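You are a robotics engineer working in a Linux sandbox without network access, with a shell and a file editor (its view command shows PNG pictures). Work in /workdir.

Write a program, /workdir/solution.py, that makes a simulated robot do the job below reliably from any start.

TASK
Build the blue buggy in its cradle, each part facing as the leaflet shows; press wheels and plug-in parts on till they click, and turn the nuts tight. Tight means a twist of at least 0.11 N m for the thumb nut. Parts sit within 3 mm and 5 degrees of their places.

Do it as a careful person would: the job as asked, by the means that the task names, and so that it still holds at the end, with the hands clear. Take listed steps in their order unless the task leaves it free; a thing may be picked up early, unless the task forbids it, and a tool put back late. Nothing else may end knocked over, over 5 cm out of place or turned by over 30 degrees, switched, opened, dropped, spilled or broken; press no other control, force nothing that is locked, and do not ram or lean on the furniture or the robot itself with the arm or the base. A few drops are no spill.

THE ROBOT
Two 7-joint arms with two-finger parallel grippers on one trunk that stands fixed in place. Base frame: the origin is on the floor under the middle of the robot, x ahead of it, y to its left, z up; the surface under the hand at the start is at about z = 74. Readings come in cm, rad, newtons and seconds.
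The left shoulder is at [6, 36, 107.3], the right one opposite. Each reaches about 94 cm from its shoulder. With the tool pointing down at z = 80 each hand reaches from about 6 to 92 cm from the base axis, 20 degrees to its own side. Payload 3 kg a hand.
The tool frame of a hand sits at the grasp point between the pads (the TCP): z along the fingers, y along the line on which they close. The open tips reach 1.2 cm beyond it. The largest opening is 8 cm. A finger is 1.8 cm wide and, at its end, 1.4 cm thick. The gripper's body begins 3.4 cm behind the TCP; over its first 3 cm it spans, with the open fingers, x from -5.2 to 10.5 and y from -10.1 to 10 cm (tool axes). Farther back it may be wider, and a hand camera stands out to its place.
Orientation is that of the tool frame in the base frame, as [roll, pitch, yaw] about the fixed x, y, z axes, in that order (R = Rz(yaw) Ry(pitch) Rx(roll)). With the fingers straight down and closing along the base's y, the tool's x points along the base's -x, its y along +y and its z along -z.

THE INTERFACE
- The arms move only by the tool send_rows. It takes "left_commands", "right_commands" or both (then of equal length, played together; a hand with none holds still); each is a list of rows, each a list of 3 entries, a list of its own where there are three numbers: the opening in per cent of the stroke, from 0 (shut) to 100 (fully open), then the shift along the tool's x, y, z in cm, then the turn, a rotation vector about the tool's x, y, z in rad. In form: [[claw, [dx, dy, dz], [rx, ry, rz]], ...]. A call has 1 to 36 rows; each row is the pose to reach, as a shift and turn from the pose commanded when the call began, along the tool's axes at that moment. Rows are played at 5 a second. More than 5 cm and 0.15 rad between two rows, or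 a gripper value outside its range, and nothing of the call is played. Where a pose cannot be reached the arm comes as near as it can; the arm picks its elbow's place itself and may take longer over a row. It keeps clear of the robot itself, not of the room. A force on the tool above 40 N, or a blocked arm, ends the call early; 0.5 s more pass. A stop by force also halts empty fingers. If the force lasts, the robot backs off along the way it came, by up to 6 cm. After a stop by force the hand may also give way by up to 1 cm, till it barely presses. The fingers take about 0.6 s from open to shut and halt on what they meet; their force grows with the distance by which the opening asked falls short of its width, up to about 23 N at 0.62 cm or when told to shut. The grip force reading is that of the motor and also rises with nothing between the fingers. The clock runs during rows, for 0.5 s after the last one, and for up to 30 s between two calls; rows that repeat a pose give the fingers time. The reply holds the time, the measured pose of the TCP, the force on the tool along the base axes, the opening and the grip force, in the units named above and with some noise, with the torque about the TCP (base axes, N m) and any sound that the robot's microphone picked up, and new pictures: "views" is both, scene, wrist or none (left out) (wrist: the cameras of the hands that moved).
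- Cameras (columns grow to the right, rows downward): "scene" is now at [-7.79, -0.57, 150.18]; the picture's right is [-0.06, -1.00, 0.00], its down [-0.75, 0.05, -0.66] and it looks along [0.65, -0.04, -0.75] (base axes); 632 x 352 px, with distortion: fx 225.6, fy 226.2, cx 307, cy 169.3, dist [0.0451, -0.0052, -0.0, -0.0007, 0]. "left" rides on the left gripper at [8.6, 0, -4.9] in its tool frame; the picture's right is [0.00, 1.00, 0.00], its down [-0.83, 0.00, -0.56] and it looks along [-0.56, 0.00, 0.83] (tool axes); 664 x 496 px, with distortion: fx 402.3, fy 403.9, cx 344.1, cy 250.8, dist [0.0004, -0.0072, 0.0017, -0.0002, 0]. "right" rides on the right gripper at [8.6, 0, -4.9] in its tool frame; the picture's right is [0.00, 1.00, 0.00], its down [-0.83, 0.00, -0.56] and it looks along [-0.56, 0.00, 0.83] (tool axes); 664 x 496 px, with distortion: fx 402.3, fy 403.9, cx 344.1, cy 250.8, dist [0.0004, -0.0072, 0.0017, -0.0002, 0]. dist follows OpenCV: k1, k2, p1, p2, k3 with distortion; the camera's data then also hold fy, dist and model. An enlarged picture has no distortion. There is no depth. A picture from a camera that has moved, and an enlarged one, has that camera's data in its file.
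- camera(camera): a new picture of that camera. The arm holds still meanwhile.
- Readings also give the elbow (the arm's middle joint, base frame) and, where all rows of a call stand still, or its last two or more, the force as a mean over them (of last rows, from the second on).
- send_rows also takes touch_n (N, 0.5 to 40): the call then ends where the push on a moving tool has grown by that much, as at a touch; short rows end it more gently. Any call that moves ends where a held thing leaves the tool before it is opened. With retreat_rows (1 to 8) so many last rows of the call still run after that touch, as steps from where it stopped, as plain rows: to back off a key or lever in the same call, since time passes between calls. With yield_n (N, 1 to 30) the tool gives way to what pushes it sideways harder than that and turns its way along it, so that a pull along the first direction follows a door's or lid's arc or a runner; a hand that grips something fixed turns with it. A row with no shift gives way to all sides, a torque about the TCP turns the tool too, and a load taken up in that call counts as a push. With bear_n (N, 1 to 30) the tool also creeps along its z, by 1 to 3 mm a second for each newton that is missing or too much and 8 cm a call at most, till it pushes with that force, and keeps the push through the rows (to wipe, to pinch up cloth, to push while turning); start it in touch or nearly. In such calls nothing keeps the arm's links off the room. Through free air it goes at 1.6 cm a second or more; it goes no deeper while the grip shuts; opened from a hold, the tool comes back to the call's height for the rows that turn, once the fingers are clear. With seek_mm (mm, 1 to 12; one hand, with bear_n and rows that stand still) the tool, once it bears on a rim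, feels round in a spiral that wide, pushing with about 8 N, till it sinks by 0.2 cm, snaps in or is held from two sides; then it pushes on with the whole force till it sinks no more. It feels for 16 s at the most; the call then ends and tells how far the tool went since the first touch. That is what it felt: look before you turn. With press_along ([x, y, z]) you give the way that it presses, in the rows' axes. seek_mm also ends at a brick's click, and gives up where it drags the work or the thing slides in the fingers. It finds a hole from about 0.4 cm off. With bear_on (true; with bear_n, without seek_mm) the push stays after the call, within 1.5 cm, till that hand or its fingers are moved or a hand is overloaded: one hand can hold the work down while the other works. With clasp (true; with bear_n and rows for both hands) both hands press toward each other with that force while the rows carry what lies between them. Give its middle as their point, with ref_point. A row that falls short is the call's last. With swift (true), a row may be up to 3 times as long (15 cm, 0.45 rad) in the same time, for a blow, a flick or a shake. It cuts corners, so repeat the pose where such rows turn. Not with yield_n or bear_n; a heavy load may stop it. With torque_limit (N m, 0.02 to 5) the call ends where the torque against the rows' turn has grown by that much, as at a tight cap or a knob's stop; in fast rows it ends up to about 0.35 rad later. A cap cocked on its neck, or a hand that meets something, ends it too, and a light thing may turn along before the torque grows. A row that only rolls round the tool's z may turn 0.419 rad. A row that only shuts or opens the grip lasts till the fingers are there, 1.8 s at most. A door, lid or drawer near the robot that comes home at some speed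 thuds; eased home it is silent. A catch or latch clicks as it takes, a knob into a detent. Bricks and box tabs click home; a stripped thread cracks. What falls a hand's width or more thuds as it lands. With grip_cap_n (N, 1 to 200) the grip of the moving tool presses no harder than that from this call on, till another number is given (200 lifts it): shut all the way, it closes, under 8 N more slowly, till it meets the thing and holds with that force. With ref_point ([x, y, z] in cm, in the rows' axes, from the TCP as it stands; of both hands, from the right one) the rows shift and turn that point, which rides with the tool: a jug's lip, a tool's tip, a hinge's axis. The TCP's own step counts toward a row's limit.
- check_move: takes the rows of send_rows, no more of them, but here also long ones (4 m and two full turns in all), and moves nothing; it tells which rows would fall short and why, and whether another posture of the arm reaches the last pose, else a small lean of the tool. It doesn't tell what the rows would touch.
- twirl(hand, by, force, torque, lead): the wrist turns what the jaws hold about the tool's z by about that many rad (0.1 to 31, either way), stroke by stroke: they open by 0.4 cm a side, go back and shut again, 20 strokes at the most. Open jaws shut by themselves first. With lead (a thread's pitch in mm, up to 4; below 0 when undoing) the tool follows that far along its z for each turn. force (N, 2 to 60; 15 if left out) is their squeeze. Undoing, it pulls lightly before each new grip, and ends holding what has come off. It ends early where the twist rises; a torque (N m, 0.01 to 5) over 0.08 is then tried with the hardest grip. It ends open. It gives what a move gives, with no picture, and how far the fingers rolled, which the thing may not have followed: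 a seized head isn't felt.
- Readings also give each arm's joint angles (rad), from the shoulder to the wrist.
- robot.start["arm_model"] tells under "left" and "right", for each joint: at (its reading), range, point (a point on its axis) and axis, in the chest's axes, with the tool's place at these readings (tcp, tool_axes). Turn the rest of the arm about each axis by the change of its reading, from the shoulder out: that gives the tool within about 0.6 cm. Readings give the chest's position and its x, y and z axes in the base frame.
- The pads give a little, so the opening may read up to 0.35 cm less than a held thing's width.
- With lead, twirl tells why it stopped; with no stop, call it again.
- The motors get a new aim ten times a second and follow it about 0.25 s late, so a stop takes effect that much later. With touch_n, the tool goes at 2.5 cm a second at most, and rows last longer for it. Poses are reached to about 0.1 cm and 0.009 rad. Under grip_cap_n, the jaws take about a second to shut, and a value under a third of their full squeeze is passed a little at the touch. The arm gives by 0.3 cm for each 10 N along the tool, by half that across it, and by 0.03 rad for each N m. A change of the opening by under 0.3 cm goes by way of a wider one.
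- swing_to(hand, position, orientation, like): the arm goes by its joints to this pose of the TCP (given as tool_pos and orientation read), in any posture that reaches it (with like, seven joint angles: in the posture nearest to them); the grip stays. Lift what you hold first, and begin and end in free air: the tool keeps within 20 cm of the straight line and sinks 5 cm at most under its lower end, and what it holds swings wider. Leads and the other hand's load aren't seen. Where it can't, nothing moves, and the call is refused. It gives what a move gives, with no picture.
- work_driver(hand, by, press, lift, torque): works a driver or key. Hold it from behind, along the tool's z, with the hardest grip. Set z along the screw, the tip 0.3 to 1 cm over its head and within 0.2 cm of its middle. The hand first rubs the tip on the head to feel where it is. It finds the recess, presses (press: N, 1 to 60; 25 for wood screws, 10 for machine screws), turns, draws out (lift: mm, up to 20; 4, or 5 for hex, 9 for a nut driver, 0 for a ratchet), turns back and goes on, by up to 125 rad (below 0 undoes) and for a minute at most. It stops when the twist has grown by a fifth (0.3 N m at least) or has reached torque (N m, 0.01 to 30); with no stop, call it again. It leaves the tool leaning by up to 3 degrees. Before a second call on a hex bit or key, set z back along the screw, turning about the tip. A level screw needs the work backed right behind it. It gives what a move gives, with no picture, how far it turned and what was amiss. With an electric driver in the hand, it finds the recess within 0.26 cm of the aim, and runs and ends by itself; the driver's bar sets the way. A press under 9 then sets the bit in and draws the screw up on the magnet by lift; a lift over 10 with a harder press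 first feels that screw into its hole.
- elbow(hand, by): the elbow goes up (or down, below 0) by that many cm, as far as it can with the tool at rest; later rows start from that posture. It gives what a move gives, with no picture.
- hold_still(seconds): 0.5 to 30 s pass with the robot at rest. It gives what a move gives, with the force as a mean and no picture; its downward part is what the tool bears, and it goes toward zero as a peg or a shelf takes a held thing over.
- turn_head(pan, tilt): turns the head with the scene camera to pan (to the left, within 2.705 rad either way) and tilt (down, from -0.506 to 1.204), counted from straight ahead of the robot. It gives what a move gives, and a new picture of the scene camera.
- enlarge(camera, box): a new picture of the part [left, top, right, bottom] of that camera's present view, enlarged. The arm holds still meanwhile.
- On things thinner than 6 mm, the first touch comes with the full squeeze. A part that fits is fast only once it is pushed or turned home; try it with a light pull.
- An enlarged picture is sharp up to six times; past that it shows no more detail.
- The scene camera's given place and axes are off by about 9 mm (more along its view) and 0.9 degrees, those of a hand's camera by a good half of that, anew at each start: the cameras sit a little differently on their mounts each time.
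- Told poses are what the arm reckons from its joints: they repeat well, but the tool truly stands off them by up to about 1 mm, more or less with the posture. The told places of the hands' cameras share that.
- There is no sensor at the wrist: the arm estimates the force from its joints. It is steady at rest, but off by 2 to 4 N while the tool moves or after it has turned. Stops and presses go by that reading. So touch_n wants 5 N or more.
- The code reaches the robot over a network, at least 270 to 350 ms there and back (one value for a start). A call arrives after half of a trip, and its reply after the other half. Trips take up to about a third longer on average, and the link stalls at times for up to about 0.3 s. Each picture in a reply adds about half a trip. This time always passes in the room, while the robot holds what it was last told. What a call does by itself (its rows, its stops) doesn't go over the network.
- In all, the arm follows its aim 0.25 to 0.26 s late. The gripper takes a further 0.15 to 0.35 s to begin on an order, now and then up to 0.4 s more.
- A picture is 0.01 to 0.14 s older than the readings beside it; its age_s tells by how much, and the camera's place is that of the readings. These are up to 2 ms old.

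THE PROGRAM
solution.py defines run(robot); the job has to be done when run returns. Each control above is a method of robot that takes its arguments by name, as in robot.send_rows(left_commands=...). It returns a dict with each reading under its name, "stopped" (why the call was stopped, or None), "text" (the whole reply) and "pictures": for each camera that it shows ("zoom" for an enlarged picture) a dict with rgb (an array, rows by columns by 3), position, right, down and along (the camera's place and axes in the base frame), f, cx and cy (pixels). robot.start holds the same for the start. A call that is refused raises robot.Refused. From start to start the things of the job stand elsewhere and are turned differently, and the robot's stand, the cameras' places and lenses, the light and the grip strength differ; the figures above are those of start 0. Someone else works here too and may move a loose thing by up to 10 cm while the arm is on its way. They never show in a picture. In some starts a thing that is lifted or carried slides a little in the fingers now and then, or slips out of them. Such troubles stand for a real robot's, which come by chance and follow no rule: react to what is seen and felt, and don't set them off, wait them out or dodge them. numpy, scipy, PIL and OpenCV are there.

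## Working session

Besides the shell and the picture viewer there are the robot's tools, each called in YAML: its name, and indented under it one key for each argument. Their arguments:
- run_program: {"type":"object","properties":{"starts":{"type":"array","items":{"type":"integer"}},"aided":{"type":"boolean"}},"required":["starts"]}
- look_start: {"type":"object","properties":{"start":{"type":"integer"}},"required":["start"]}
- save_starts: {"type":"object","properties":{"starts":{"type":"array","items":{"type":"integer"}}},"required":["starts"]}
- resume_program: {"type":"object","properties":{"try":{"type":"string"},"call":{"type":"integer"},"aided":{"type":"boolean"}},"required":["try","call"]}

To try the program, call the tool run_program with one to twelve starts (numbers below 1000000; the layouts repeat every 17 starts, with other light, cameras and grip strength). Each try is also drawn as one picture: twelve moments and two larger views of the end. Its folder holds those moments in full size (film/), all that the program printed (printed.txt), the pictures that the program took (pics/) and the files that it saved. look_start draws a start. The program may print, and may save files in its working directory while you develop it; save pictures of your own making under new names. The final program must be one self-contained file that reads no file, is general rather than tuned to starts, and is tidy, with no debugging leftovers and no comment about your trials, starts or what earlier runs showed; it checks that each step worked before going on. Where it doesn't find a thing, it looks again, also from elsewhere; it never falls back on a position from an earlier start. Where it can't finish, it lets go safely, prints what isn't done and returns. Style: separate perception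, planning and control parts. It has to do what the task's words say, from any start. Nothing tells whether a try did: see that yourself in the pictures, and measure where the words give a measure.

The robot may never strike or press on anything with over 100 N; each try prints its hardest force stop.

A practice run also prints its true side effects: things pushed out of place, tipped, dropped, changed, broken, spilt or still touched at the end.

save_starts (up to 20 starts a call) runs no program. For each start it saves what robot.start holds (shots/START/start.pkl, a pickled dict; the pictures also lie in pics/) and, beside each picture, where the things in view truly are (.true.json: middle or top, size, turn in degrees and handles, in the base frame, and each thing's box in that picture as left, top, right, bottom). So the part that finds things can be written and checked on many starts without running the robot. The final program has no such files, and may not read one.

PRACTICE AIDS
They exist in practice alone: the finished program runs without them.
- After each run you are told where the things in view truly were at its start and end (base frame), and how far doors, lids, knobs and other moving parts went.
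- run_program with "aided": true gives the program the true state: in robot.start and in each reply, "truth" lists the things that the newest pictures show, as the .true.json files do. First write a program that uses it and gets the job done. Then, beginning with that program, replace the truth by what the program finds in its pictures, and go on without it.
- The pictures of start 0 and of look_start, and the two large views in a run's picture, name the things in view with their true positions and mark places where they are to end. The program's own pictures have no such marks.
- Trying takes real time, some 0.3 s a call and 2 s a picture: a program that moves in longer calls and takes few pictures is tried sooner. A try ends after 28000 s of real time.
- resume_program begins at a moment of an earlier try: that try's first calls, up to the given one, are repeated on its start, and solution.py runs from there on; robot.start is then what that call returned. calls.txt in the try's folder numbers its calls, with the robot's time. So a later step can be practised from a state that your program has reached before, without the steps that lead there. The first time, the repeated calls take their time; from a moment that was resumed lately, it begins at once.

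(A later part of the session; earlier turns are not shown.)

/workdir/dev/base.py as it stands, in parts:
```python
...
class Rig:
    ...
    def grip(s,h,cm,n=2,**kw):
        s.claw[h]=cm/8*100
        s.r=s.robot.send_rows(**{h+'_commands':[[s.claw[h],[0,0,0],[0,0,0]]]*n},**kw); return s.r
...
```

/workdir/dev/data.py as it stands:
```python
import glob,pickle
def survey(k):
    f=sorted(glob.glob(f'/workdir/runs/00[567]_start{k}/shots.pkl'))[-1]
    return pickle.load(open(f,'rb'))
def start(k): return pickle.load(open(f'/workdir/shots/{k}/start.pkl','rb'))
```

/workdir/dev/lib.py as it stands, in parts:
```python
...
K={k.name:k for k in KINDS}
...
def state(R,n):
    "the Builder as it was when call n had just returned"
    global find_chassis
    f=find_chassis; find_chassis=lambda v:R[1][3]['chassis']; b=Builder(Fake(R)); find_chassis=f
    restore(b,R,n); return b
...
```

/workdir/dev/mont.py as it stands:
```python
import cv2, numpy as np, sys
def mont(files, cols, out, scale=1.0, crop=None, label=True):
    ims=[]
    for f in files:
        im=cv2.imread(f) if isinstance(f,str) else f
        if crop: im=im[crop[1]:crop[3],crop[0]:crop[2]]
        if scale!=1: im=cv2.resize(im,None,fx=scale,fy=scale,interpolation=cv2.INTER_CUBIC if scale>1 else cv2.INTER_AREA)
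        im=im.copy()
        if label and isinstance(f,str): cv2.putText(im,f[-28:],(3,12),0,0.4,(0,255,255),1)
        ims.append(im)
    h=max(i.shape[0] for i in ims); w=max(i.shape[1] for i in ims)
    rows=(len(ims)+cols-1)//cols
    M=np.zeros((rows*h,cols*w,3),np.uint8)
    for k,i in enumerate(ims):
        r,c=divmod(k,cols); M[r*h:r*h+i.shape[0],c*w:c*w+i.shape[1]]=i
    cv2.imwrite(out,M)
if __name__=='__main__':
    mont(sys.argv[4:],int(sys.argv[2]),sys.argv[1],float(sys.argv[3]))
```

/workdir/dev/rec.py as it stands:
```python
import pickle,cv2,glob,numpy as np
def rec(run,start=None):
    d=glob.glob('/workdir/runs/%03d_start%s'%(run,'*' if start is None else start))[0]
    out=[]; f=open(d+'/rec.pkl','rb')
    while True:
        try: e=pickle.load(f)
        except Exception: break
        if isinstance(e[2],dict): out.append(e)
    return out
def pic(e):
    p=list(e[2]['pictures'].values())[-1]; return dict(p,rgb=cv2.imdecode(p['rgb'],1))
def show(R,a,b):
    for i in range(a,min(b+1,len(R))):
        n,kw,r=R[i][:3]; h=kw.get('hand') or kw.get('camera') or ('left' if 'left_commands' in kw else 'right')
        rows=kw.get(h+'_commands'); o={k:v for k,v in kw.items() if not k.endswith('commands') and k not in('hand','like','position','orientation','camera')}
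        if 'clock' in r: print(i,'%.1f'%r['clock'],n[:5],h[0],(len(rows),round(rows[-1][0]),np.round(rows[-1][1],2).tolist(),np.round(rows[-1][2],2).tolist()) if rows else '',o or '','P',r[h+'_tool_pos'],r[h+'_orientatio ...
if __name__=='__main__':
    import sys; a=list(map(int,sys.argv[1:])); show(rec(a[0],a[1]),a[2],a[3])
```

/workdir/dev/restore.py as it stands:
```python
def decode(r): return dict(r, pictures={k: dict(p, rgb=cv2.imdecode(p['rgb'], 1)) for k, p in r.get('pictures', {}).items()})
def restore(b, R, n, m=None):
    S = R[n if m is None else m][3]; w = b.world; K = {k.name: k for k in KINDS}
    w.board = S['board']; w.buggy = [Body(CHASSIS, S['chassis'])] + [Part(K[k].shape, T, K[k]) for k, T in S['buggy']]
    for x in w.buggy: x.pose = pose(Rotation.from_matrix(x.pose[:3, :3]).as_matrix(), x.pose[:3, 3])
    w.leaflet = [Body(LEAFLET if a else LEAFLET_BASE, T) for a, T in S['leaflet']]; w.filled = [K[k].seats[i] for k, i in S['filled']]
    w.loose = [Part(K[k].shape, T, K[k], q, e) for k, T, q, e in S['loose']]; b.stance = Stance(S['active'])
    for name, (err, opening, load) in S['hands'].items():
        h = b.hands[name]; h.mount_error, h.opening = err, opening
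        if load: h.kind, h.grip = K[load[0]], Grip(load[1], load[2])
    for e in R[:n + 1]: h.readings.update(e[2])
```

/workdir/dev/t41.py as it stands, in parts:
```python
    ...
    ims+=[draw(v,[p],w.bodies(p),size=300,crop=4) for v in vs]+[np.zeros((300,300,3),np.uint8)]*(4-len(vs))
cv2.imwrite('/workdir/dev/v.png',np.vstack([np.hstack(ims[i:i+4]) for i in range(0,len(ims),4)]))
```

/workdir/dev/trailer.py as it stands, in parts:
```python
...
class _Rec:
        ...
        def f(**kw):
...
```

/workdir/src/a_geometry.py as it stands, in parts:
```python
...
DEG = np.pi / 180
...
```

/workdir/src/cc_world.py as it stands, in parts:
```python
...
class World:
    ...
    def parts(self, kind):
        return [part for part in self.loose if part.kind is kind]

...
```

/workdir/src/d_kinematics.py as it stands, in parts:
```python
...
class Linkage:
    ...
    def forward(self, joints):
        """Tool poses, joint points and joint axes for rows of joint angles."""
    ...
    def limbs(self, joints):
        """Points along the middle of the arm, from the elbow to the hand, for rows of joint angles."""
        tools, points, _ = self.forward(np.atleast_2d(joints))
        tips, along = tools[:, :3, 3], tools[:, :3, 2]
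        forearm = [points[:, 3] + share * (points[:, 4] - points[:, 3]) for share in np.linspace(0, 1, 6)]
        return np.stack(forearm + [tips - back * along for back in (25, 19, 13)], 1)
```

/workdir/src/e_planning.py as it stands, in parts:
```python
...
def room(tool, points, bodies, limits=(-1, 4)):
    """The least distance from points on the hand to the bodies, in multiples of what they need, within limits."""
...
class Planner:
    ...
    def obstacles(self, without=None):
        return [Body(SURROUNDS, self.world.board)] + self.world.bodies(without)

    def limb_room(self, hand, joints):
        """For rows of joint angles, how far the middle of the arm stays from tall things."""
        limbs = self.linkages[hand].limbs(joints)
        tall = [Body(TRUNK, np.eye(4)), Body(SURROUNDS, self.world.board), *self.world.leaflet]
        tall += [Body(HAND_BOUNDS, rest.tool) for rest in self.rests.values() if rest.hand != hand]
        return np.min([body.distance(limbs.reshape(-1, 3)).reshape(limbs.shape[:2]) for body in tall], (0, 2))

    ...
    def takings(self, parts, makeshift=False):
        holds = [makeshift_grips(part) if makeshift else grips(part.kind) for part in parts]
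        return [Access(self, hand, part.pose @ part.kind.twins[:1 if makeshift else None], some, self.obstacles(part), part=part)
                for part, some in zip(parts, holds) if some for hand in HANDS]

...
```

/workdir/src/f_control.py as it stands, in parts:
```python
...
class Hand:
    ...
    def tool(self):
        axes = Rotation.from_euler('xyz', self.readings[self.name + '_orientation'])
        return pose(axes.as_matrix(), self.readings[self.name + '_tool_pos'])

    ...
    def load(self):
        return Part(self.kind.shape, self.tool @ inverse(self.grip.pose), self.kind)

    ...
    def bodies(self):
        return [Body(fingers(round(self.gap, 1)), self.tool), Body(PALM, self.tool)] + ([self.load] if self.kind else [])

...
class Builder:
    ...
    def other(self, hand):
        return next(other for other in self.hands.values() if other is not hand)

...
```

```bash
cd /workdir && sed -n 100,135p runs/033_start101/log.txt | cut -c1-170; python dev/rec.py 33 101 262 272 | cut -c1-220; cat dev/lib.py
```

```text
195 415s held [0.01 -0.04 -0.02] [0. 0.1 0. ] q [1.06 1.07]
195 415s buggy 0.69 [0.03 0.01 0.15] [0.1 -0.1 -0.9] True
196 419s push True [0.02 0.07 0.44] [0. -0. -0.1] dF [-0.7 -0.6 3.2]
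198 421s buggy 0.67 [-0. 0.05 0.17] [0.2 -0.1 -0.5] True
216 526s slips True [[1.84 1.9 1.87 1.8 1.84 2.75] [0.05 0.06 -0.17 -0.1 0.12 -0.13]]
216 526s SCREW True
218 528s buggy 0.69 [-0.03 0.04 0.13] [0. -0.1 -1.7] True
218 528s seated nut [0.04 0.07 0.04] [0.2 0.4 0. ] q1.04
218 528s PLAN nut [69. 36.4 74.4] [0 0 57] q0.84 | l lean0 w2.0 c0.2 | l lean0 w2.0 c0.1 [5.8 -3.6] 0s
221 532s confirm True nut [69.2 36.5 74.4] [0 0 57] q0.84 [0.18 0.1 0.01] [0. -0. 0.] q [0.95 0.98]
223 537s gap 1.84 27.4
226 541s held [-0.03 0.01 -0.14] [-0. -0.1 0. ] q [1. 1.02]
226 541s buggy 0.74 [0.01 0.07 0.17] [0. -0.1 -1.6] True
228 543s held [0.04 -0.03 -0.02] [-0. -0.1 0. ] q [1. 1.04]
228 543s buggy 0.73 [-0. 0.05 0.14] [0. -0.1 -1.7] True
229 547s push True [0.09 0.01 0.41] [-0.1 -0.3 0.1] dF [1.3 -1.6 2.4]
231 548s buggy 0.71 [0.01 0.02 0.16] [0. -0.1 -1.7] True
249 655s slips True [[1.9 1.87 1.8 1.84 1.9 2.69] [-0.02 -0.22 -0.08 0.03 0.01 -0.1 ]]
249 655s SCREW True
251 657s buggy 0.68 [-0.03 0.06 0.15] [0. -0.1 -1.6] True
251 657s seated nut [0.01 0.05 0.03] [0.5 0.4 0.1] q0.95
251 657s PLAN nut [69.4 41.2 74.4] [0 0 -151] q0.85 | l lean0 w2.0 c0.2 | l lean0 w2.0 c0.1 [-5.8 -3.6] 0s
254 663s confirm True nut [69.6 41.3 74.4] [0 0 -151] q0.85 [0.22 0.05 0.02] [-0. -0. 0.] q [0.95 0.97]
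256 668s gap 1.9 27.9
260 673s held [0.11 0.02 -0.3 ] [-0.2 -0. 0. ] q [0.95 1.01]
260 673s buggy 0.79 [0.02 0.1 0.16] [0.1 -0. -1.8] True
262 676s held [0.03 -0.03 0.04] [-0.1 0. -0. ] q [1. 1.]
262 676s buggy 0.77 [0.04 0.08 0.14] [0. -0. -2.1] True
263 680s push True [0.03 -0.02 0.5 ] [-0.2 -0.2 0. ] dF [4.5 -0.8 5. ]
265 681s buggy 0.73 [0.03 0.06 0.18] [0. -0. -2.2] True
269 696s send_rows None heard: thud, thud F [3.1, -0.3, 0.4]
283 784s slips True [[1.9 1.87 1.8 1.84 1.9 2.69] [0.01 -0.1 -0.07 0.09 0.08 0.01]]
283 784s SCREW True
285 786s buggy 0.77 [0. 0.1 0.13] [0. -0.1 -1.9] True
285 786s seated nut [0.02 0.02 0.04] [0.2 0.1 -0.1] q0.97
285 786s PLAN nut [55.7 15.6 76.3] [0 0 -57] q0.94 | l lean0 w2.0 c1.0 | l lean0 w2.0 c0.1 [-5.8 3.6] 0s
263 679.5 send_ l (12, 0, [-0.01, -0.03, 1.27], [0.01, -0.0, 0.0]) {'touch_n': 7, 'grip_cap_n': 200} P [42.18, 2.58, 84.37] [-3.138, 0.005, 2.33] F [2.1, 0.1, 3.9] T 0.08 g 1.9 28.2 
264 680.9 send_ l (1, 36, [0.0, 0.0, 0.0], [0.0, 0.0, 0.0])  P [42.19, 2.58, 84.26] [-3.133, 0.002, 2.33] F [3.3, -1.3, 0.7] T 0.03 g 2.89 0.0 
266 683.4 send_ l (2, 34, [0.14, -0.03, -0.81], [-0.01, 0.0, -0.0])  P [42.08, 2.67, 85.0] [3.137, 0.002, 2.332] F [1.7, -1.0, 0.4] T 0.14 g 2.69 0.2 
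267 684.6 send_ l (2, 34, [0.0, 0.0, 0.0], [0.0, 0.0, 0.01])  P [42.07, 2.68, 85.0] [3.138, 0.002, 2.321] F [1.5, -1.4, 0.8] T 0.19 g 2.69 0.1 
268 685.8 send_ l (2, 34, [-0.01, -0.0, 0.63], [0.0, 0.0, 0.0])  P [42.07, 2.66, 84.38] [-3.138, -0.005, 2.314] F [2.8, -1.0, 0.8] T 0.1 g 2.69 0.1 
269 696.2 send_ l (30, 34, [0.0, 0.0, 0.0], [0.0, 0.0, 0.0]) {'grip_cap_n': 24} P [42.06, 2.68, 84.37] [-3.14, -0.005, 2.323] F [3.1, -0.3, 0.4] T 0.0 g 2.72 0.0 
270 706.2 send_ l (30, 34, [0.0, 0.0, 0.0], [0.0, 0.0, 0.0]) {'grip_cap_n': 24} P [42.08, 2.62, 84.39] [-3.136, -0.005, 2.323] F [2.5, -0.2, -0.1] T -0.05 g 2.69 0.1 
271 716.3 send_ l (30, 34, [0.0, 0.0, 0.0], [0.0, 0.0, 0.0]) {'grip_cap_n': 24} P [42.09, 2.7, 84.36] [-3.136, -0.003, 2.325] F [1.8, 0.4, 0.8] T 0.03 g 2.69 0.0 
272 726.1 send_ l (30, 34, [0.0, 0.0, 0.0], [0.0, 0.0, 0.0]) {'grip_cap_n': 24} P [42.08, 2.7, 84.41] [-3.138, 0.0, 2.327] F [1.5, -0.3, 1.2] T -0.08 g 2.69 0.0 
import sys,pickle,time,os,glob
os.environ['OMP_NUM_THREADS']=os.environ['OPENBLAS_NUM_THREADS']='1'
sys.path.insert(0,'/workdir/dev')
for f in sorted(glob.glob('/workdir/src/*.py')): exec(compile(open(f).read(),f,'exec'))
from mont import mont
from data import survey as survey_data, start as start_data
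np.set_printoptions(suppress=True,precision=2,linewidth=200); cv2.setNumThreads(1)
K={k.name:k for k in KINDS}
def rpy(T): return Rotation.from_matrix(T[:3,:3]).as_euler('xyz',degrees=True).round(1)
def mkview(p,err=np.eye(4)): return View(p,err,[Body(fingers(round(p['gap'],1)),p['tool'])] if 'tool' in p else [])
def draw(v,bodies,others=(),scale=1,crop=None,gamma=0.7,size=None):
    im=(255*(v.rgb[:,:,::-1]/255.)**gamma).astype(np.uint8); off=np.zeros(2)
    if size:
        c=v.project(bodies[0].middle); r=v.focal/v.local(bodies[0].middle)[2]*(bodies[0].shape.radius+(crop or 0.5)); scale=size/2/r; off=c-r
        im=cv2.warpAffine(im,np.array([[scale,0,-off[0]*scale],[0,scale,-off[1]*scale]]),(size,size),flags=cv2.INTER_CUBIC)
    else: im=cv2.warpAffine(im,np.array([[scale,0,0],[0,scale,0.]]),(int(im.shape[1]*scale),int(im.shape[0]*scale)),flags=cv2.INTER_CUBIC)
    for b in bodies:
        for p in (v.project(outline(b,v,[o for o in [*bodies,*others] if o is not b])[0])-off)*scale: cv2.circle(im,tuple((p*16).round().astype(int)),10,(255,0,255),-1,cv2.LINE_AA,4)
    return np.ascontiguousarray(im[::-1,::-1])
def paint_stats(pairs):
    "pairs: (view, bodies)"
    D={}
    for v,bodies in pairs:
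        v.tints=None; v.expect(bodies)
        g=np.stack(np.meshgrid(np.arange(0,v.size[0],2),np.arange(0,v.size[1],2)),-1); rays=unit(np.insert((g-v.centre)/v.focal,2,1,-1))@v.pose[:3,:3].T
        d,p=first_hits(bodies,v.eye,rays.reshape(-1,3)); p[first_hits(v.hand,v.eye,rays.reshape(-1,3))[0]<d]=-1; p=p.reshape(g.shape[:2])
        for i,n in enumerate(PAINT_NAMES):
            m=cv2.erode(np.uint8(p==i),None)>0; t=v.tints[::2,::2][m]
            if len(t): D.setdefault(n,[]).append(t[np.random.randint(len(t),size=min(len(t),150))])
    for n in D:
        t=np.array([k[i] for k,i in zip(TINT_TICKS,np.unravel_index(np.concatenate(D[n]),[len(k) for k in TINT_TICKS]))]).T; t+=(np.random.rand(*t.shape)-.5)*[.1,.02,.02]
        m=np.median(t,0); h=unit(m[1:]+0.01); q=lambda x:np.percentile(x,[3,16,50,84,97]).round(3)
        print(f'{n:7s}',len(t),'L',q(t[:,0]),'ab %.3f %.3f'%tuple(m[1:]),'rad',q((t[:,1:]-m[1:])@h)*100,'tan',q((t[:,1:]-m[1:])@[h[1],-h[0]])*100)
NAMES={'drive motor':'motor','buggy battery':'battery','deck spacer':'spacer','upper deck':'deck','drive wheel':'wheel','thumb nut':'nut','computer board':'computer','driver board':'driver','range finder':'sensor','light bar':'strip'}
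def truths(shots):
    T={}
    for p in shots:
        for t in p.get('read',{}).get('truth',[]): T[(t['name'],tuple(np.round(t['centre'],0)))]=t
    return [dict(t,kind=NAMES[t['name']]) for t in T.values()]
def versus(part,T):
    c=[t for t in T if t['kind']==part.kind.name]; tilt=np.arccos(np.clip(part.pose[2,2],-1,1))/DEG
    s='%-8s %s tilt %3.0f yaw %4.0f q %.2f (%.2f %.2f)'%(part.kind.name,part.middle.round(1),tilt,rpy(part.pose)[2],part.quality,*getattr(part,'why',(0,0)))
    if not c: return s,0,0
    t=min(c,key=lambda t:np.linalg.norm(t['centre']-part.middle)); d=np.linalg.norm(t['centre']-part.middle); tt=t.get('tilt',0)
    z=part.skin[:,2]; dz=np.abs([z.min(),z.max()]-np.array(t['foot_top_z'])).max() if 'foot_top_z' in t else 0
    return s+' | d %.2f dz %.2f tilt %s'%(d,dz,tt),d,dz
from rec import rec,pic,show
exec(open('/workdir/dev/restore.py').read())
class Fake:
    class Refused(Exception): pass
    def __init__(s,R): s.start=decode(R[0][2])
def state(R,n):
    "the Builder as it was when call n had just returned"
    global find_chassis
    f=find_chassis; find_chassis=lambda v:R[1][3]['chassis']; b=Builder(Fake(R)); find_chassis=f
    restore(b,R,n); return b
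def view(b,R,n):
    h=b.hands[R[n][1]['camera']]; return View(pic(R[n]),h.mount_error,[state(R,n).hands[h.name].bodies()[0]])
def truth(R,n,name): return [(np.round(t['centre'],1).tolist(),t.get('yaw'),t.get('tilt')) for t in R[n][2].get('truth',[]) if NAMES.get(t['name'])==name]
```

View /workdir/runs/033_start101/film.png

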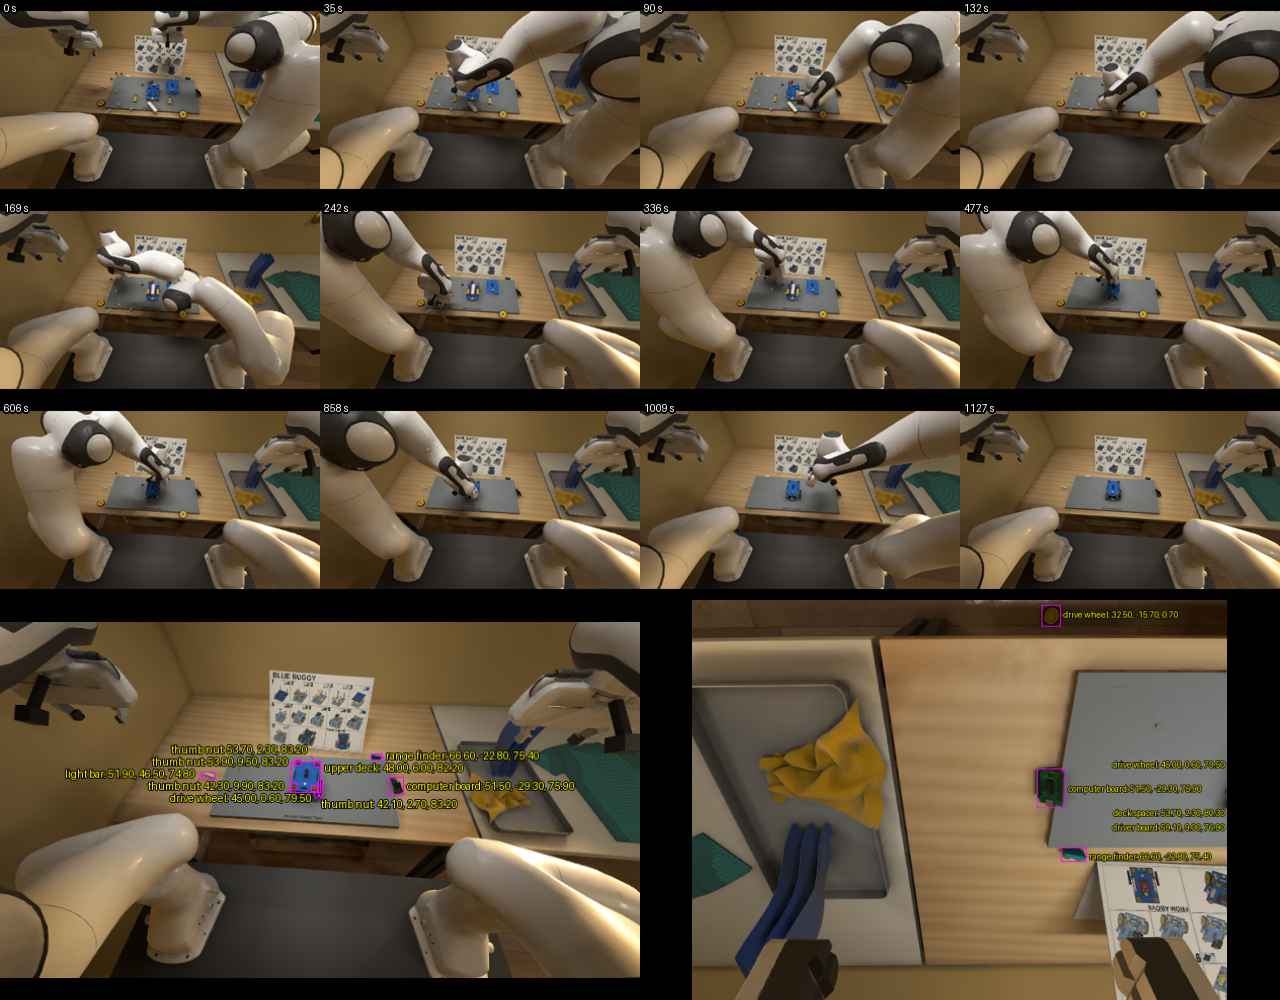

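```bash
cd /workdir && ls -d runs/*_start{16,33,50,67} 2>/dev/null; cat > /tmp/t.py <<'EOF'
import sys,glob,os; sys.path.insert(0,'dev')
import numpy as np
from rec import rec
for d in glob.glob('runs/*_start50')+glob.glob('runs/*_start33')+glob.glob('runs/*_start16'):
    if not os.path.exists(d+'/rec.pkl'): continue
    R=rec(int(d[5:8]),int(d.rpartition('start')[2])); last=None; print(d)
    for n,e in enumerate(R):
        r=e[2]
        if isinstance(r,dict) and r.get('truth'):
            s=[(t['centre'],t['yaw'],t.get('tilt'),t['foot_top_z']) for t in r['truth'] if t['name']=='drive wheel' and t['centre'][0]<34 and t['centre'][1]<0]
            if s and s!=last: print(n,r['clock'],s); last=s
EOF
python /tmp/t.py | head -50
python - <<'EOF'
import cv2,glob,numpy as np
fs=sorted(glob.glob('/workdir/runs/033_start101/film/*.png'))
ims=[cv2.imread(f) for f in fs]; print(ims[0].shape)
out=[cv2.putText(cv2.resize(im[180:240,330:400],None,fx=5,fy=5,interpolation=cv2.INTER_CUBIC),f[-9:-4],(5,20),0,0.6,(255,255,255)) for im,f in zip(ims,fs)]
cv2.imwrite('/workdir/dev/v.png',np.vstack([np.hstack(out[i:i+4]) for i in (0,4,8)]))
EOF
```

```text
runs/007_start16
runs/021_start33
runs/026_start50
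runs/026_start50
0 0.0 [([31.5, -16.2, 75.5], -66.0, 25, [73.2, 77.7])]
65 146.9 [([31.5, -16.2, 75.4], -66.0, 25, [73.2, 77.7])]
197 471.5 [([31.5, -16.2, 75.4], -66.0, 24, [73.2, 77.7])]
228 588.9 [([31.5, -16.2, 75.4], -66.0, 24, [73.2, 77.6])]
236 674.0 [([29.7, -16.2, 74.7], -64.0, 0, [74.0, 75.4])]
339 1026.5 [([29.8, -16.1, 82.3], -64.0, 0, [81.5, 83.0])]
runs/021_start33
0 0.0 [([31.5, -16.2, 75.5], -66.0, 25, [73.2, 77.7])]
71 152.3 [([31.5, -16.2, 75.4], -66.0, 25, [73.2, 77.7])]
188 409.2 [([31.5, -16.2, 75.4], -66.0, 24, [73.2, 77.7])]
219 509.4 [([31.5, -16.2, 75.4], -66.0, 24, [73.2, 77.6])]
233 603.1 [([-66.7, -219.1, 2.9], 61.0, 90, [-0.8, 6.6])]
234 604.3 [([-103.4, -286.1, 2.9], 61.0, 90, [0.0, 5.9])]
235 605.6 [([-108.4, -283.0, 0.7], 143.0, 180, [0.0, 1.4])]
(400, 640, 3)
```

View /workdir/dev/v.png

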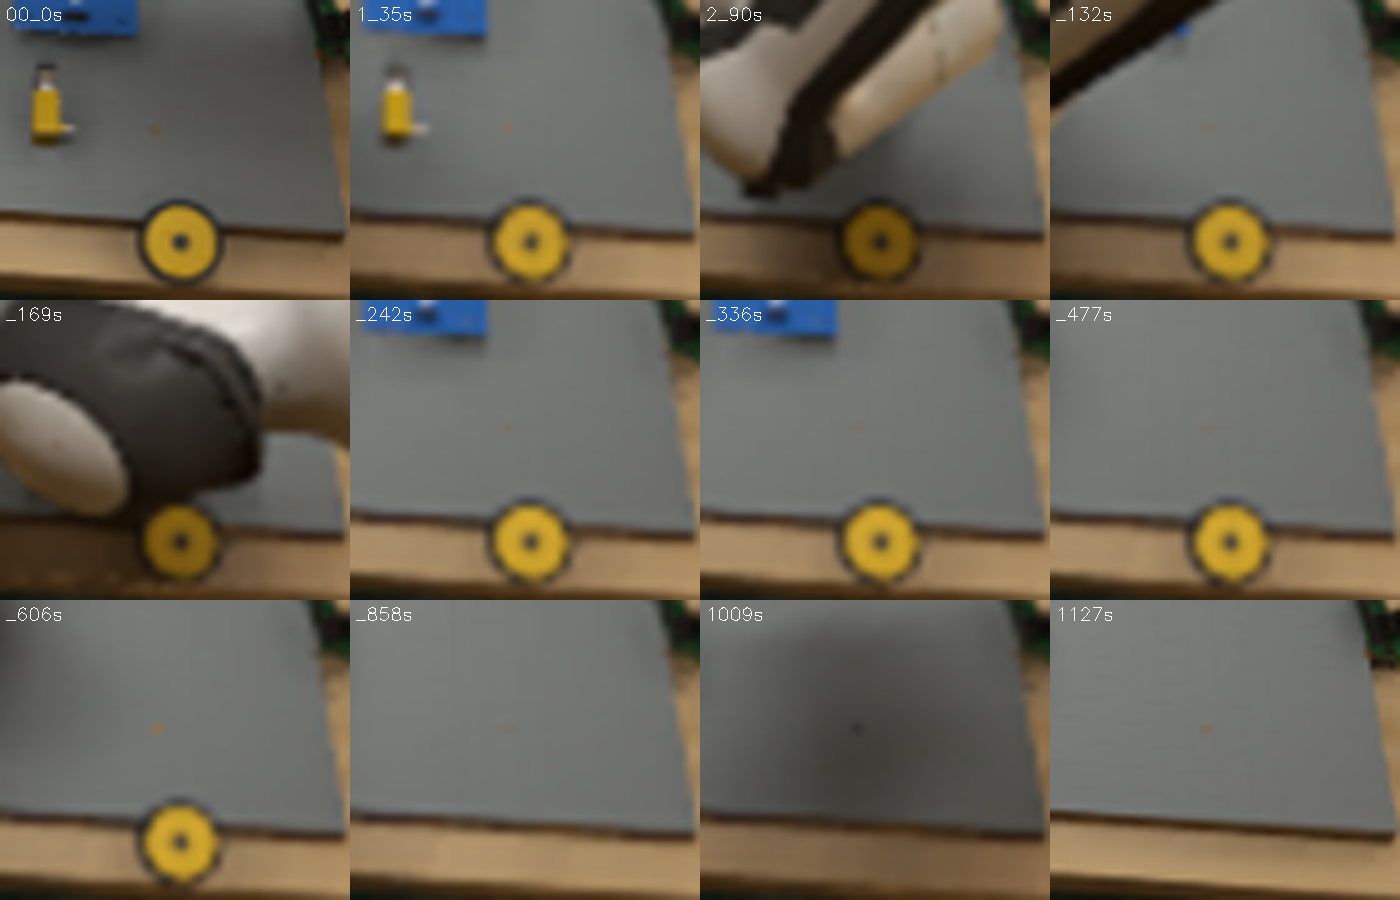

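```bash
cd /workdir && grep -n "strip" runs/033_start104/log.txt | cut -c1-200 | head -30; awk '$1>=463 && $1<=500' runs/033_start104/log.txt | cut -c1-200; ls runs/033_start104; cat dev/t27.py
```

```text
2:30 49s found strip [28.8 41.1 75.9] [-12 35 63] q0.76
161:360 1052s forgot strip [28.8 41.1 75.9] [-12 35 63] q0.76
163:360 1052s found strip [27.5 42. 74.5] [90 0 -115] q0.90
221:450 1250s examine strip [27.6 41.9 74.6] [-90 0 65] q0.99 2 moved 0.14 0.00
222:450 1250s PLAN strip [46.2 39.6 76.6] [0 0 -128] q0.85 | l lean11 w5.6 c0.4 | l lean11 w5.6 c1.0 [0. -4.2] 1s
223:453 1258s confirm True strip [46.2 39.6 76.6] [0 0 -128] q0.85 [0.09 -0.07 0. ] [-0. -0. 0.1] q [0.98 0.99]
232:465 1282s seated strip [-0. -0.05 -0.08] [0.9 -0.3 0.2] q0.48
233:466 1285s PLAN strip [27.6 41.9 74.6] [-90 0 65] q0.99 | l lean67 w5.6 c8.0 | l lean23 w5.6 c1.4 SPOT 4s
236:477 1306s examine strip [27.6 42. 74.5] [-90 0 65] q1.02 2 moved 0.04 0.00
237:477 1306s PLAN strip [27.6 42. 74.5] [-90 0 65] q1.02 | l lean67 w5.6 c10.0 | l lean23 w5.6 c1.4 SPOT 4s
240:487 1326s examine strip [27.6 42. 74.6] [-90 0 65] q1.00 2 moved 0.03 0.00
241:487 1326s PLAN strip [27.6 42. 74.6] [-90 0 65] q1.00 | l lean67 w5.6 c12.0 | l lean23 w5.6 c1.4 SPOT 4s
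244:497 1345s examine strip [27.6 42. 74.6] [-90 0 65] q0.93 2 moved 0.03 0.00
245:497 1345s PLAN strip [27.6 42. 74.6] [-90 0 65] q0.93 | l lean67 w5.6 c14.0 | l lean23 w5.6 c1.4 SPOT 5s
248:507 1365s examine strip [27.6 41.9 74.6] [-90 0 65] q0.98 2 moved 0.05 0.00
249:507 1365s PLAN strip [27.6 41.9 74.6] [-90 0 65] q0.98 | l lean67 w5.6 c16.0 | l lean23 w5.6 c1.4 SPOT 4s
252:517 1384s examine strip [27.6 41.9 74.5] [-90 0 65] q1.01 2 moved 0.01 0.00
253:517 1384s PLAN strip [27.6 41.9 74.5] [-90 0 65] q1.01 | l lean67 w5.6 c18.0 | l lean23 w5.6 c1.4 SPOT 4s
256:527 1404s examine strip [27.6 41.9 74.6] [-90 0 65] q0.99 2 moved 0.01 0.00
257:527 1404s PLAN strip [27.6 41.9 74.6] [-90 0 65] q0.99 | l lean67 w5.6 c19.9 | l lean23 w5.6 c1.4 SPOT 4s
260:537 1423s examine strip [27.6 41.9 74.5] [-90 0 65] q1.00 2 moved 0.01 0.00
261:537 1423s PLAN strip [27.6 41.9 74.5] [-90 0 65] q1.00 | l lean67 w5.6 c22.0 | l lean23 w5.6 c1.4 SPOT 4s
264:547 1442s examine strip [27.6 41.9 74.6] [-90 0 65] q1.00 2 moved 0.01 0.00
265:547 1442s PLAN strip [27.6 41.9 74.6] [-90 0 65] q1.00 | l lean67 w5.6 c24.0 | l lean23 w5.6 c1.4 SPOT 4s
268:557 1462s examine strip [27.6 42. 74.6] [-90 0 65] q1.01 2 moved 0.03 0.00
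269:557 1462s PLAN strip [27.6 42. 74.6] [-90 0 65] q1.01 | l lean67 w5.6 c26.0 | l lean23 w5.6 c1.4 SPOT 4s
272:567 1481s examine strip [27.6 41.9 74.5] [-90 0 65] q1.01 2 moved 0.03 0.00
273:567 1481s PLAN strip [27.6 41.9 74.5] [-90 0 65] q1.01 | l lean67 w5.6 c28.0 | l lean23 w5.6 c1.4 SPOT 3s
276:577 1500s examine strip [27.6 41.9 74.5] [-90 0 65] q1.00 2 moved 0.01 0.00
277:577 1500s PLAN strip [27.6 41.9 74.5] [-90 0 65] q1.00 | l lean67 w5.6 c29.9 | l lean23 w5.6 c1.4 SPOT 4s
465 1282s buggy 0.80 [-0.14 0.09 0.11] [0. -0.1 -0.4] True
465 1282s seated strip [-0. -0.05 -0.08] [0.9 -0.3 0.2] q0.48
466 1285s PLAN strip [27.6 41.9 74.6] [-90 0 65] q0.99 | l lean67 w5.6 c8.0 | l lean23 w5.6 c1.4 SPOT 4s
466 1285s TROUBLE the left arm has no free way
473 1300s stock: missing [] chassis [42.83 6.1 78.44]
477 1306s examine strip [27.6 42. 74.5] [-90 0 65] q1.02 2 moved 0.04 0.00
477 1306s PLAN strip [27.6 42. 74.5] [-90 0 65] q1.02 | l lean67 w5.6 c10.0 | l lean23 w5.6 c1.4 SPOT 4s
477 1306s TROUBLE the left arm has no free way
483 1320s stock: missing [] chassis [42.83 6.1 78.44]
487 1326s examine strip [27.6 42. 74.6] [-90 0 65] q1.00 2 moved 0.03 0.00
487 1326s PLAN strip [27.6 42. 74.6] [-90 0 65] q1.00 | l lean67 w5.6 c12.0 | l lean23 w5.6 c1.4 SPOT 4s
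487 1326s TROUBLE the left arm has no free way
493 1340s stock: missing [] chassis [42.83 6.1 78.44]
497 1345s examine strip [27.6 42. 74.6] [-90 0 65] q0.93 2 moved 0.03 0.00
497 1345s PLAN strip [27.6 42. 74.6] [-90 0 65] q0.93 | l lean67 w5.6 c14.0 | l lean23 w5.6 c1.4 SPOT 5s
497 1345s TROUBLE the left arm has no free way
calls.txt
film
film.png
log.txt
pics
printed.txt
rec.pkl
route466.pkl
route477.pkl
route487.pkl
route497.pkl
route507.pkl
route517.pkl
route527.pkl
route537.pkl
route547.pkl
route557.pkl
route567.pkl
route577.pkl
route587.pkl
solution.py
exec(open('/workdir/dev/lib.py').read())
for f in sorted(glob.glob('/workdir/runs/%s*/route*.pkl'%sys.argv[1])):
    run,k=map(int,f.split('/')[3].split('_start')); R=rec(run,k); n,S,(h,q0,q1,pts)=pickle.load(open(f,'rb'))
    R[n]=(*R[n][:3],S); b=state(R,n); pl=b.planner; L=pl.linkages[h]; oth=b.other(b.hands[h]).bodies()
    t=time.time(); r=pl.route(h,q0,q1,pts,oth)
    path=np.linspace(q0,q1,9); T=L.forward(path)[0]
    print(run,k,n,h,r and len(r),'%.1fs'%(time.time()-t))
    if not r: print('  ',q0,q1,T[0,:3,3],T[-1,:3,3],'\n   free',np.array([room(t,pts+[0,0,0,1.2],pl.obstacles()+oth) for t in T]).round(1),'limb',pl.limb_room(h,path).round(),'dev',np.abs(T[:,:3,3]-np.linspace(T[0,:3,3],T[-1,:3,3],9)).max(0),'z',T[:,2,3].round())
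```

```bash
cd /workdir && cat src/d_kinematics.py; cat > /tmp/t.py <<'EOF'
exec(open('/workdir/dev/lib.py').read())
f='/workdir/runs/033_start104/route477.pkl'
R=rec(33,104); n,S,(h,q0,q1,pts)=pickle.load(open(f,'rb'))
R[n]=(*R[n][:3],S); b=state(R,n); pl=b.planner; L=pl.linkages[h]; oth=b.other(b.hands[h]).bodies()
path=np.linspace(q0,q1,9); T=L.forward(path)[0]
print(L.lowest,L.highest)
print('  ',q0,q1,T[0,:3,3],T[-1],'\n   free',np.array([room(t,pts+[0,0,0,1.7],pl.obstacles()+oth) for t in T]).round(1),'limb',pl.limb_room(h,path).round(),'dev',np.abs(T[:,:3,3]-np.linspace(T[0,:3,3],T[-1,:3,3],9)).max(0),'z',T[:,2,3].round())
print(L.limbs(path[-1:]).round())
w=b.world; parts=w.parts(K['strip'])
for mk in False,True:
    t=time.time(); takes=pl.takings(parts,makeshift=mk)
    for tk in takes:
        st=[s for s in map(tk.best,range(len(tk.holds))) if s]
        print(mk,tk.hand,len(tk.holds),len(st),[(round(s.cost,1),s.grip.width,round(np.arccos(-s.tool[2,2])/DEG)) for s in sorted(st,key=lambda s:s.cost)[:8]],time.time()-t)
EOF
python /tmp/t.py
```

```text
# ======================================================================================
# Planning
# ======================================================================================

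HANDS = {'left': 1, 'right': -1}


class Linkage:
    """The kinematics of one arm. It prefers postures with the elbow straight up."""

    MARGIN = 0.1

    def __init__(self, start, hand):
        model = start['arm_model'][hand]
        chest = pose(np.transpose(start['chest axes']), start['chest position'])
        self.zero = np.array(model['at'])
        self.lowest, self.highest = np.transpose(model['range']) + [[self.MARGIN], [-self.MARGIN]]
        self.points = apply(chest, model['point'])
        self.axes = unit(model['axis'] @ chest[:3, :3].T)
        axes = Rotation.from_matrix(chest[:3, :3] @ np.transpose(model['tool_axes']))
        self.tool = pose(axes.as_matrix(), apply(chest, model['tcp']))

    def forward(self, joints):
        """Tool poses, joint points and joint axes for rows of joint angles."""
        R, p = np.tile(np.eye(3), (len(joints), 1, 1)), np.zeros((len(joints), 3))
        points, axes = [], []
        for point, axis, angle in zip(self.points, self.axes, (joints - self.zero).T[:, :, None, None]):
            points.append(R @ point + p)
            axes.append(R @ axis)
            K = np.cross(np.eye(3), axis)
            R = R @ (np.eye(3) + np.sin(angle) * K + (1 - np.cos(angle)) * (K @ K))
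            p = points[-1] - R @ point
        tools = np.tile(np.eye(4), (len(joints), 1, 1))
        tools[:, :3, :3], tools[:, :3, 3] = R, p
        return tools @ self.tool, np.stack(points, 1), np.stack(axes, 1)

    def tool_at(self, joints):
        return self.forward(joints[None])[0][0]

    def descend(self, targets, joints, quick=False):
        """Joint angles near the given ones that reach the targets, and whether they do."""
        for posture_weight in ([] if quick else [4] * 14 + [0.5] * 4) + [0] * 6:
            tools, points, axes = self.forward(joints)
            twist = Rotation.from_matrix(targets[:, :3, :3] @ tools[:, :3, :3].transpose(0, 2, 1)).as_rotvec()
            error = np.c_[targets[:, :3, 3] - tools[:, :3, 3], 25 * twist]
            J = np.concatenate([np.cross(axes, tools[:, None, :3, 3] - points), 25 * axes], 2)
            pull = posture_weight ** 2 * np.eye(7)[2]
            step = np.linalg.solve(J @ J.transpose(0, 2, 1) + np.diag(pull + 4),
                                   J @ error[:, :, None] - (pull * joints)[:, :, None])[:, :, 0]
            step /= np.maximum(1, np.abs(step).max(1, keepdims=True) / 0.5)
            joints = np.clip(joints + step, self.lowest, self.highest)
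        return joints, np.linalg.norm(error, axis=1) < 0.15

    def solve(self, targets):
        """For each tool pose the easiest posture and its strain (infinite where there is none)."""
        targets = np.reshape(targets, (-1, 4, 4))
        guesses = np.tile([[0, 0.3, 0, 2.1, roll, 0.9, 0] for roll in (0, 1.4, -1.4)], (len(targets), 1))
        wanted = np.repeat(targets, 3, 0)
        reach = wanted[:, :3, 3] - 20 * wanted[:, :3, 2] - self.points[0]
        guesses[:, 0] = np.arctan2(reach[:, 1], reach[:, 0]) * self.axes[0, 2]
        tools, _, axes = self.forward(guesses)
        have, want = tools[:, :3, :2].transpose(0, 2, 1), wanted[:, :3, :2].transpose(0, 2, 1)
        spin = np.arctan2(dot(np.cross(have, want).sum(1), axes[:, 6]), dot(have, want).sum(1))
        middle = (self.lowest + self.highest) / 2
        guesses[:, 6] = (spin - middle[6] + np.pi) % (2 * np.pi) - np.pi + middle[6]
        joints, reached = self.descend(wanted, np.clip(guesses, self.lowest, self.highest))
        room = np.minimum(joints - self.lowest, self.highest - joints)
        strain = (joints ** 2 @ [0, 0, 1, 0, 0.15, 0, 0.03] + 2 * np.maximum(0, 0.35 - room).sum(1)
                  + 3 * np.maximum(0, 0.3 - joints[:, 5]) + 2 * np.maximum(0, 1 - joints[:, 3]))
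        strain = np.where(reached, strain, np.inf).reshape(-1, 3)
        return joints.reshape(-1, 3, 7)[np.arange(len(targets)), strain.argmin(1)], strain.min(1)

    def limbs(self, joints):
        """Points along the middle of the arm, from the elbow to the hand, for rows of joint angles."""
        tools, points, _ = self.forward(np.atleast_2d(joints))
        tips, along = tools[:, :3, 3], tools[:, :3, 2]
        forearm = [points[:, 3] + share * (points[:, 4] - points[:, 3]) for share in np.linspace(0, 1, 6)]
        return np.stack(forearm + [tips - back * along for back in (25, 19, 13)], 1)
[-2.76 -1.63 -2.76  0.2  -2.76 -0.48 -3.55] [2.76 1.63 2.76 2.94 2.76 3.02 1.98]
   [-0.03 -0.24  0.01  2.92 -0.22  0.7  -3.5 ] [-2.39  1.02  0.37  2.89 -2.27 -0.41 -3.46] [34.51 37.94 86.95] [[ 0.35 -0.43  0.84 26.67]
 [-0.16 -0.9  -0.39 42.38]
 [ 0.92 -0.   -0.38 84.67]
 [ 0.    0.    0.    1.  ]] 
   free [ 4.   3.2  1.5 -0.2 -0.8 -0.8 -0.8  0.9  3.6] limb [26. 28. 23. 19. 17. 12.  9.  8. 12.] dev [ 7.27 11.48 13.11] z [87. 83. 79. 75. 73. 72. 74. 79. 85.]
[[[-15.  59. 117.]
  [-11.  57. 111.]
  [ -7.  55. 104.]
  [ -3.  53.  98.]
  [  1.  51.  91.]
  [  5.  49.  85.]
  [  6.  52.  94.]
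  [ 11.  50.  92.]
  [ 16.  47.  90.]]]
False left 340 2 [(np.float64(1.9), 5.6, 34), (np.float64(7.2), 5.6, 67)] 0.159454345703125
False right 340 0 [] 0.20143938064575195
True left 576 31 [(np.float64(1.0), np.float64(1.6), 30), (np.float64(1.0), np.float64(1.6), 45), (np.float64(1.1), np.float64(1.6), 45), (np.float64(1.6), np.float64(1.6), 30), (np.float64(1.7), np.float64(1.6), 45), (np.float64(2.1), np.float64(1.6), 45), (np.float64(2.5), np.float64(5.6), 30), (np.float64(2.5), np.float64(5.6), 30)] 1.2351927757263184
True right 576 2 [(np.float64(4.6), np.float64(1.6), 45), (np.float64(4.8), np.float64(1.6), 45)] 1.593393325805664
```

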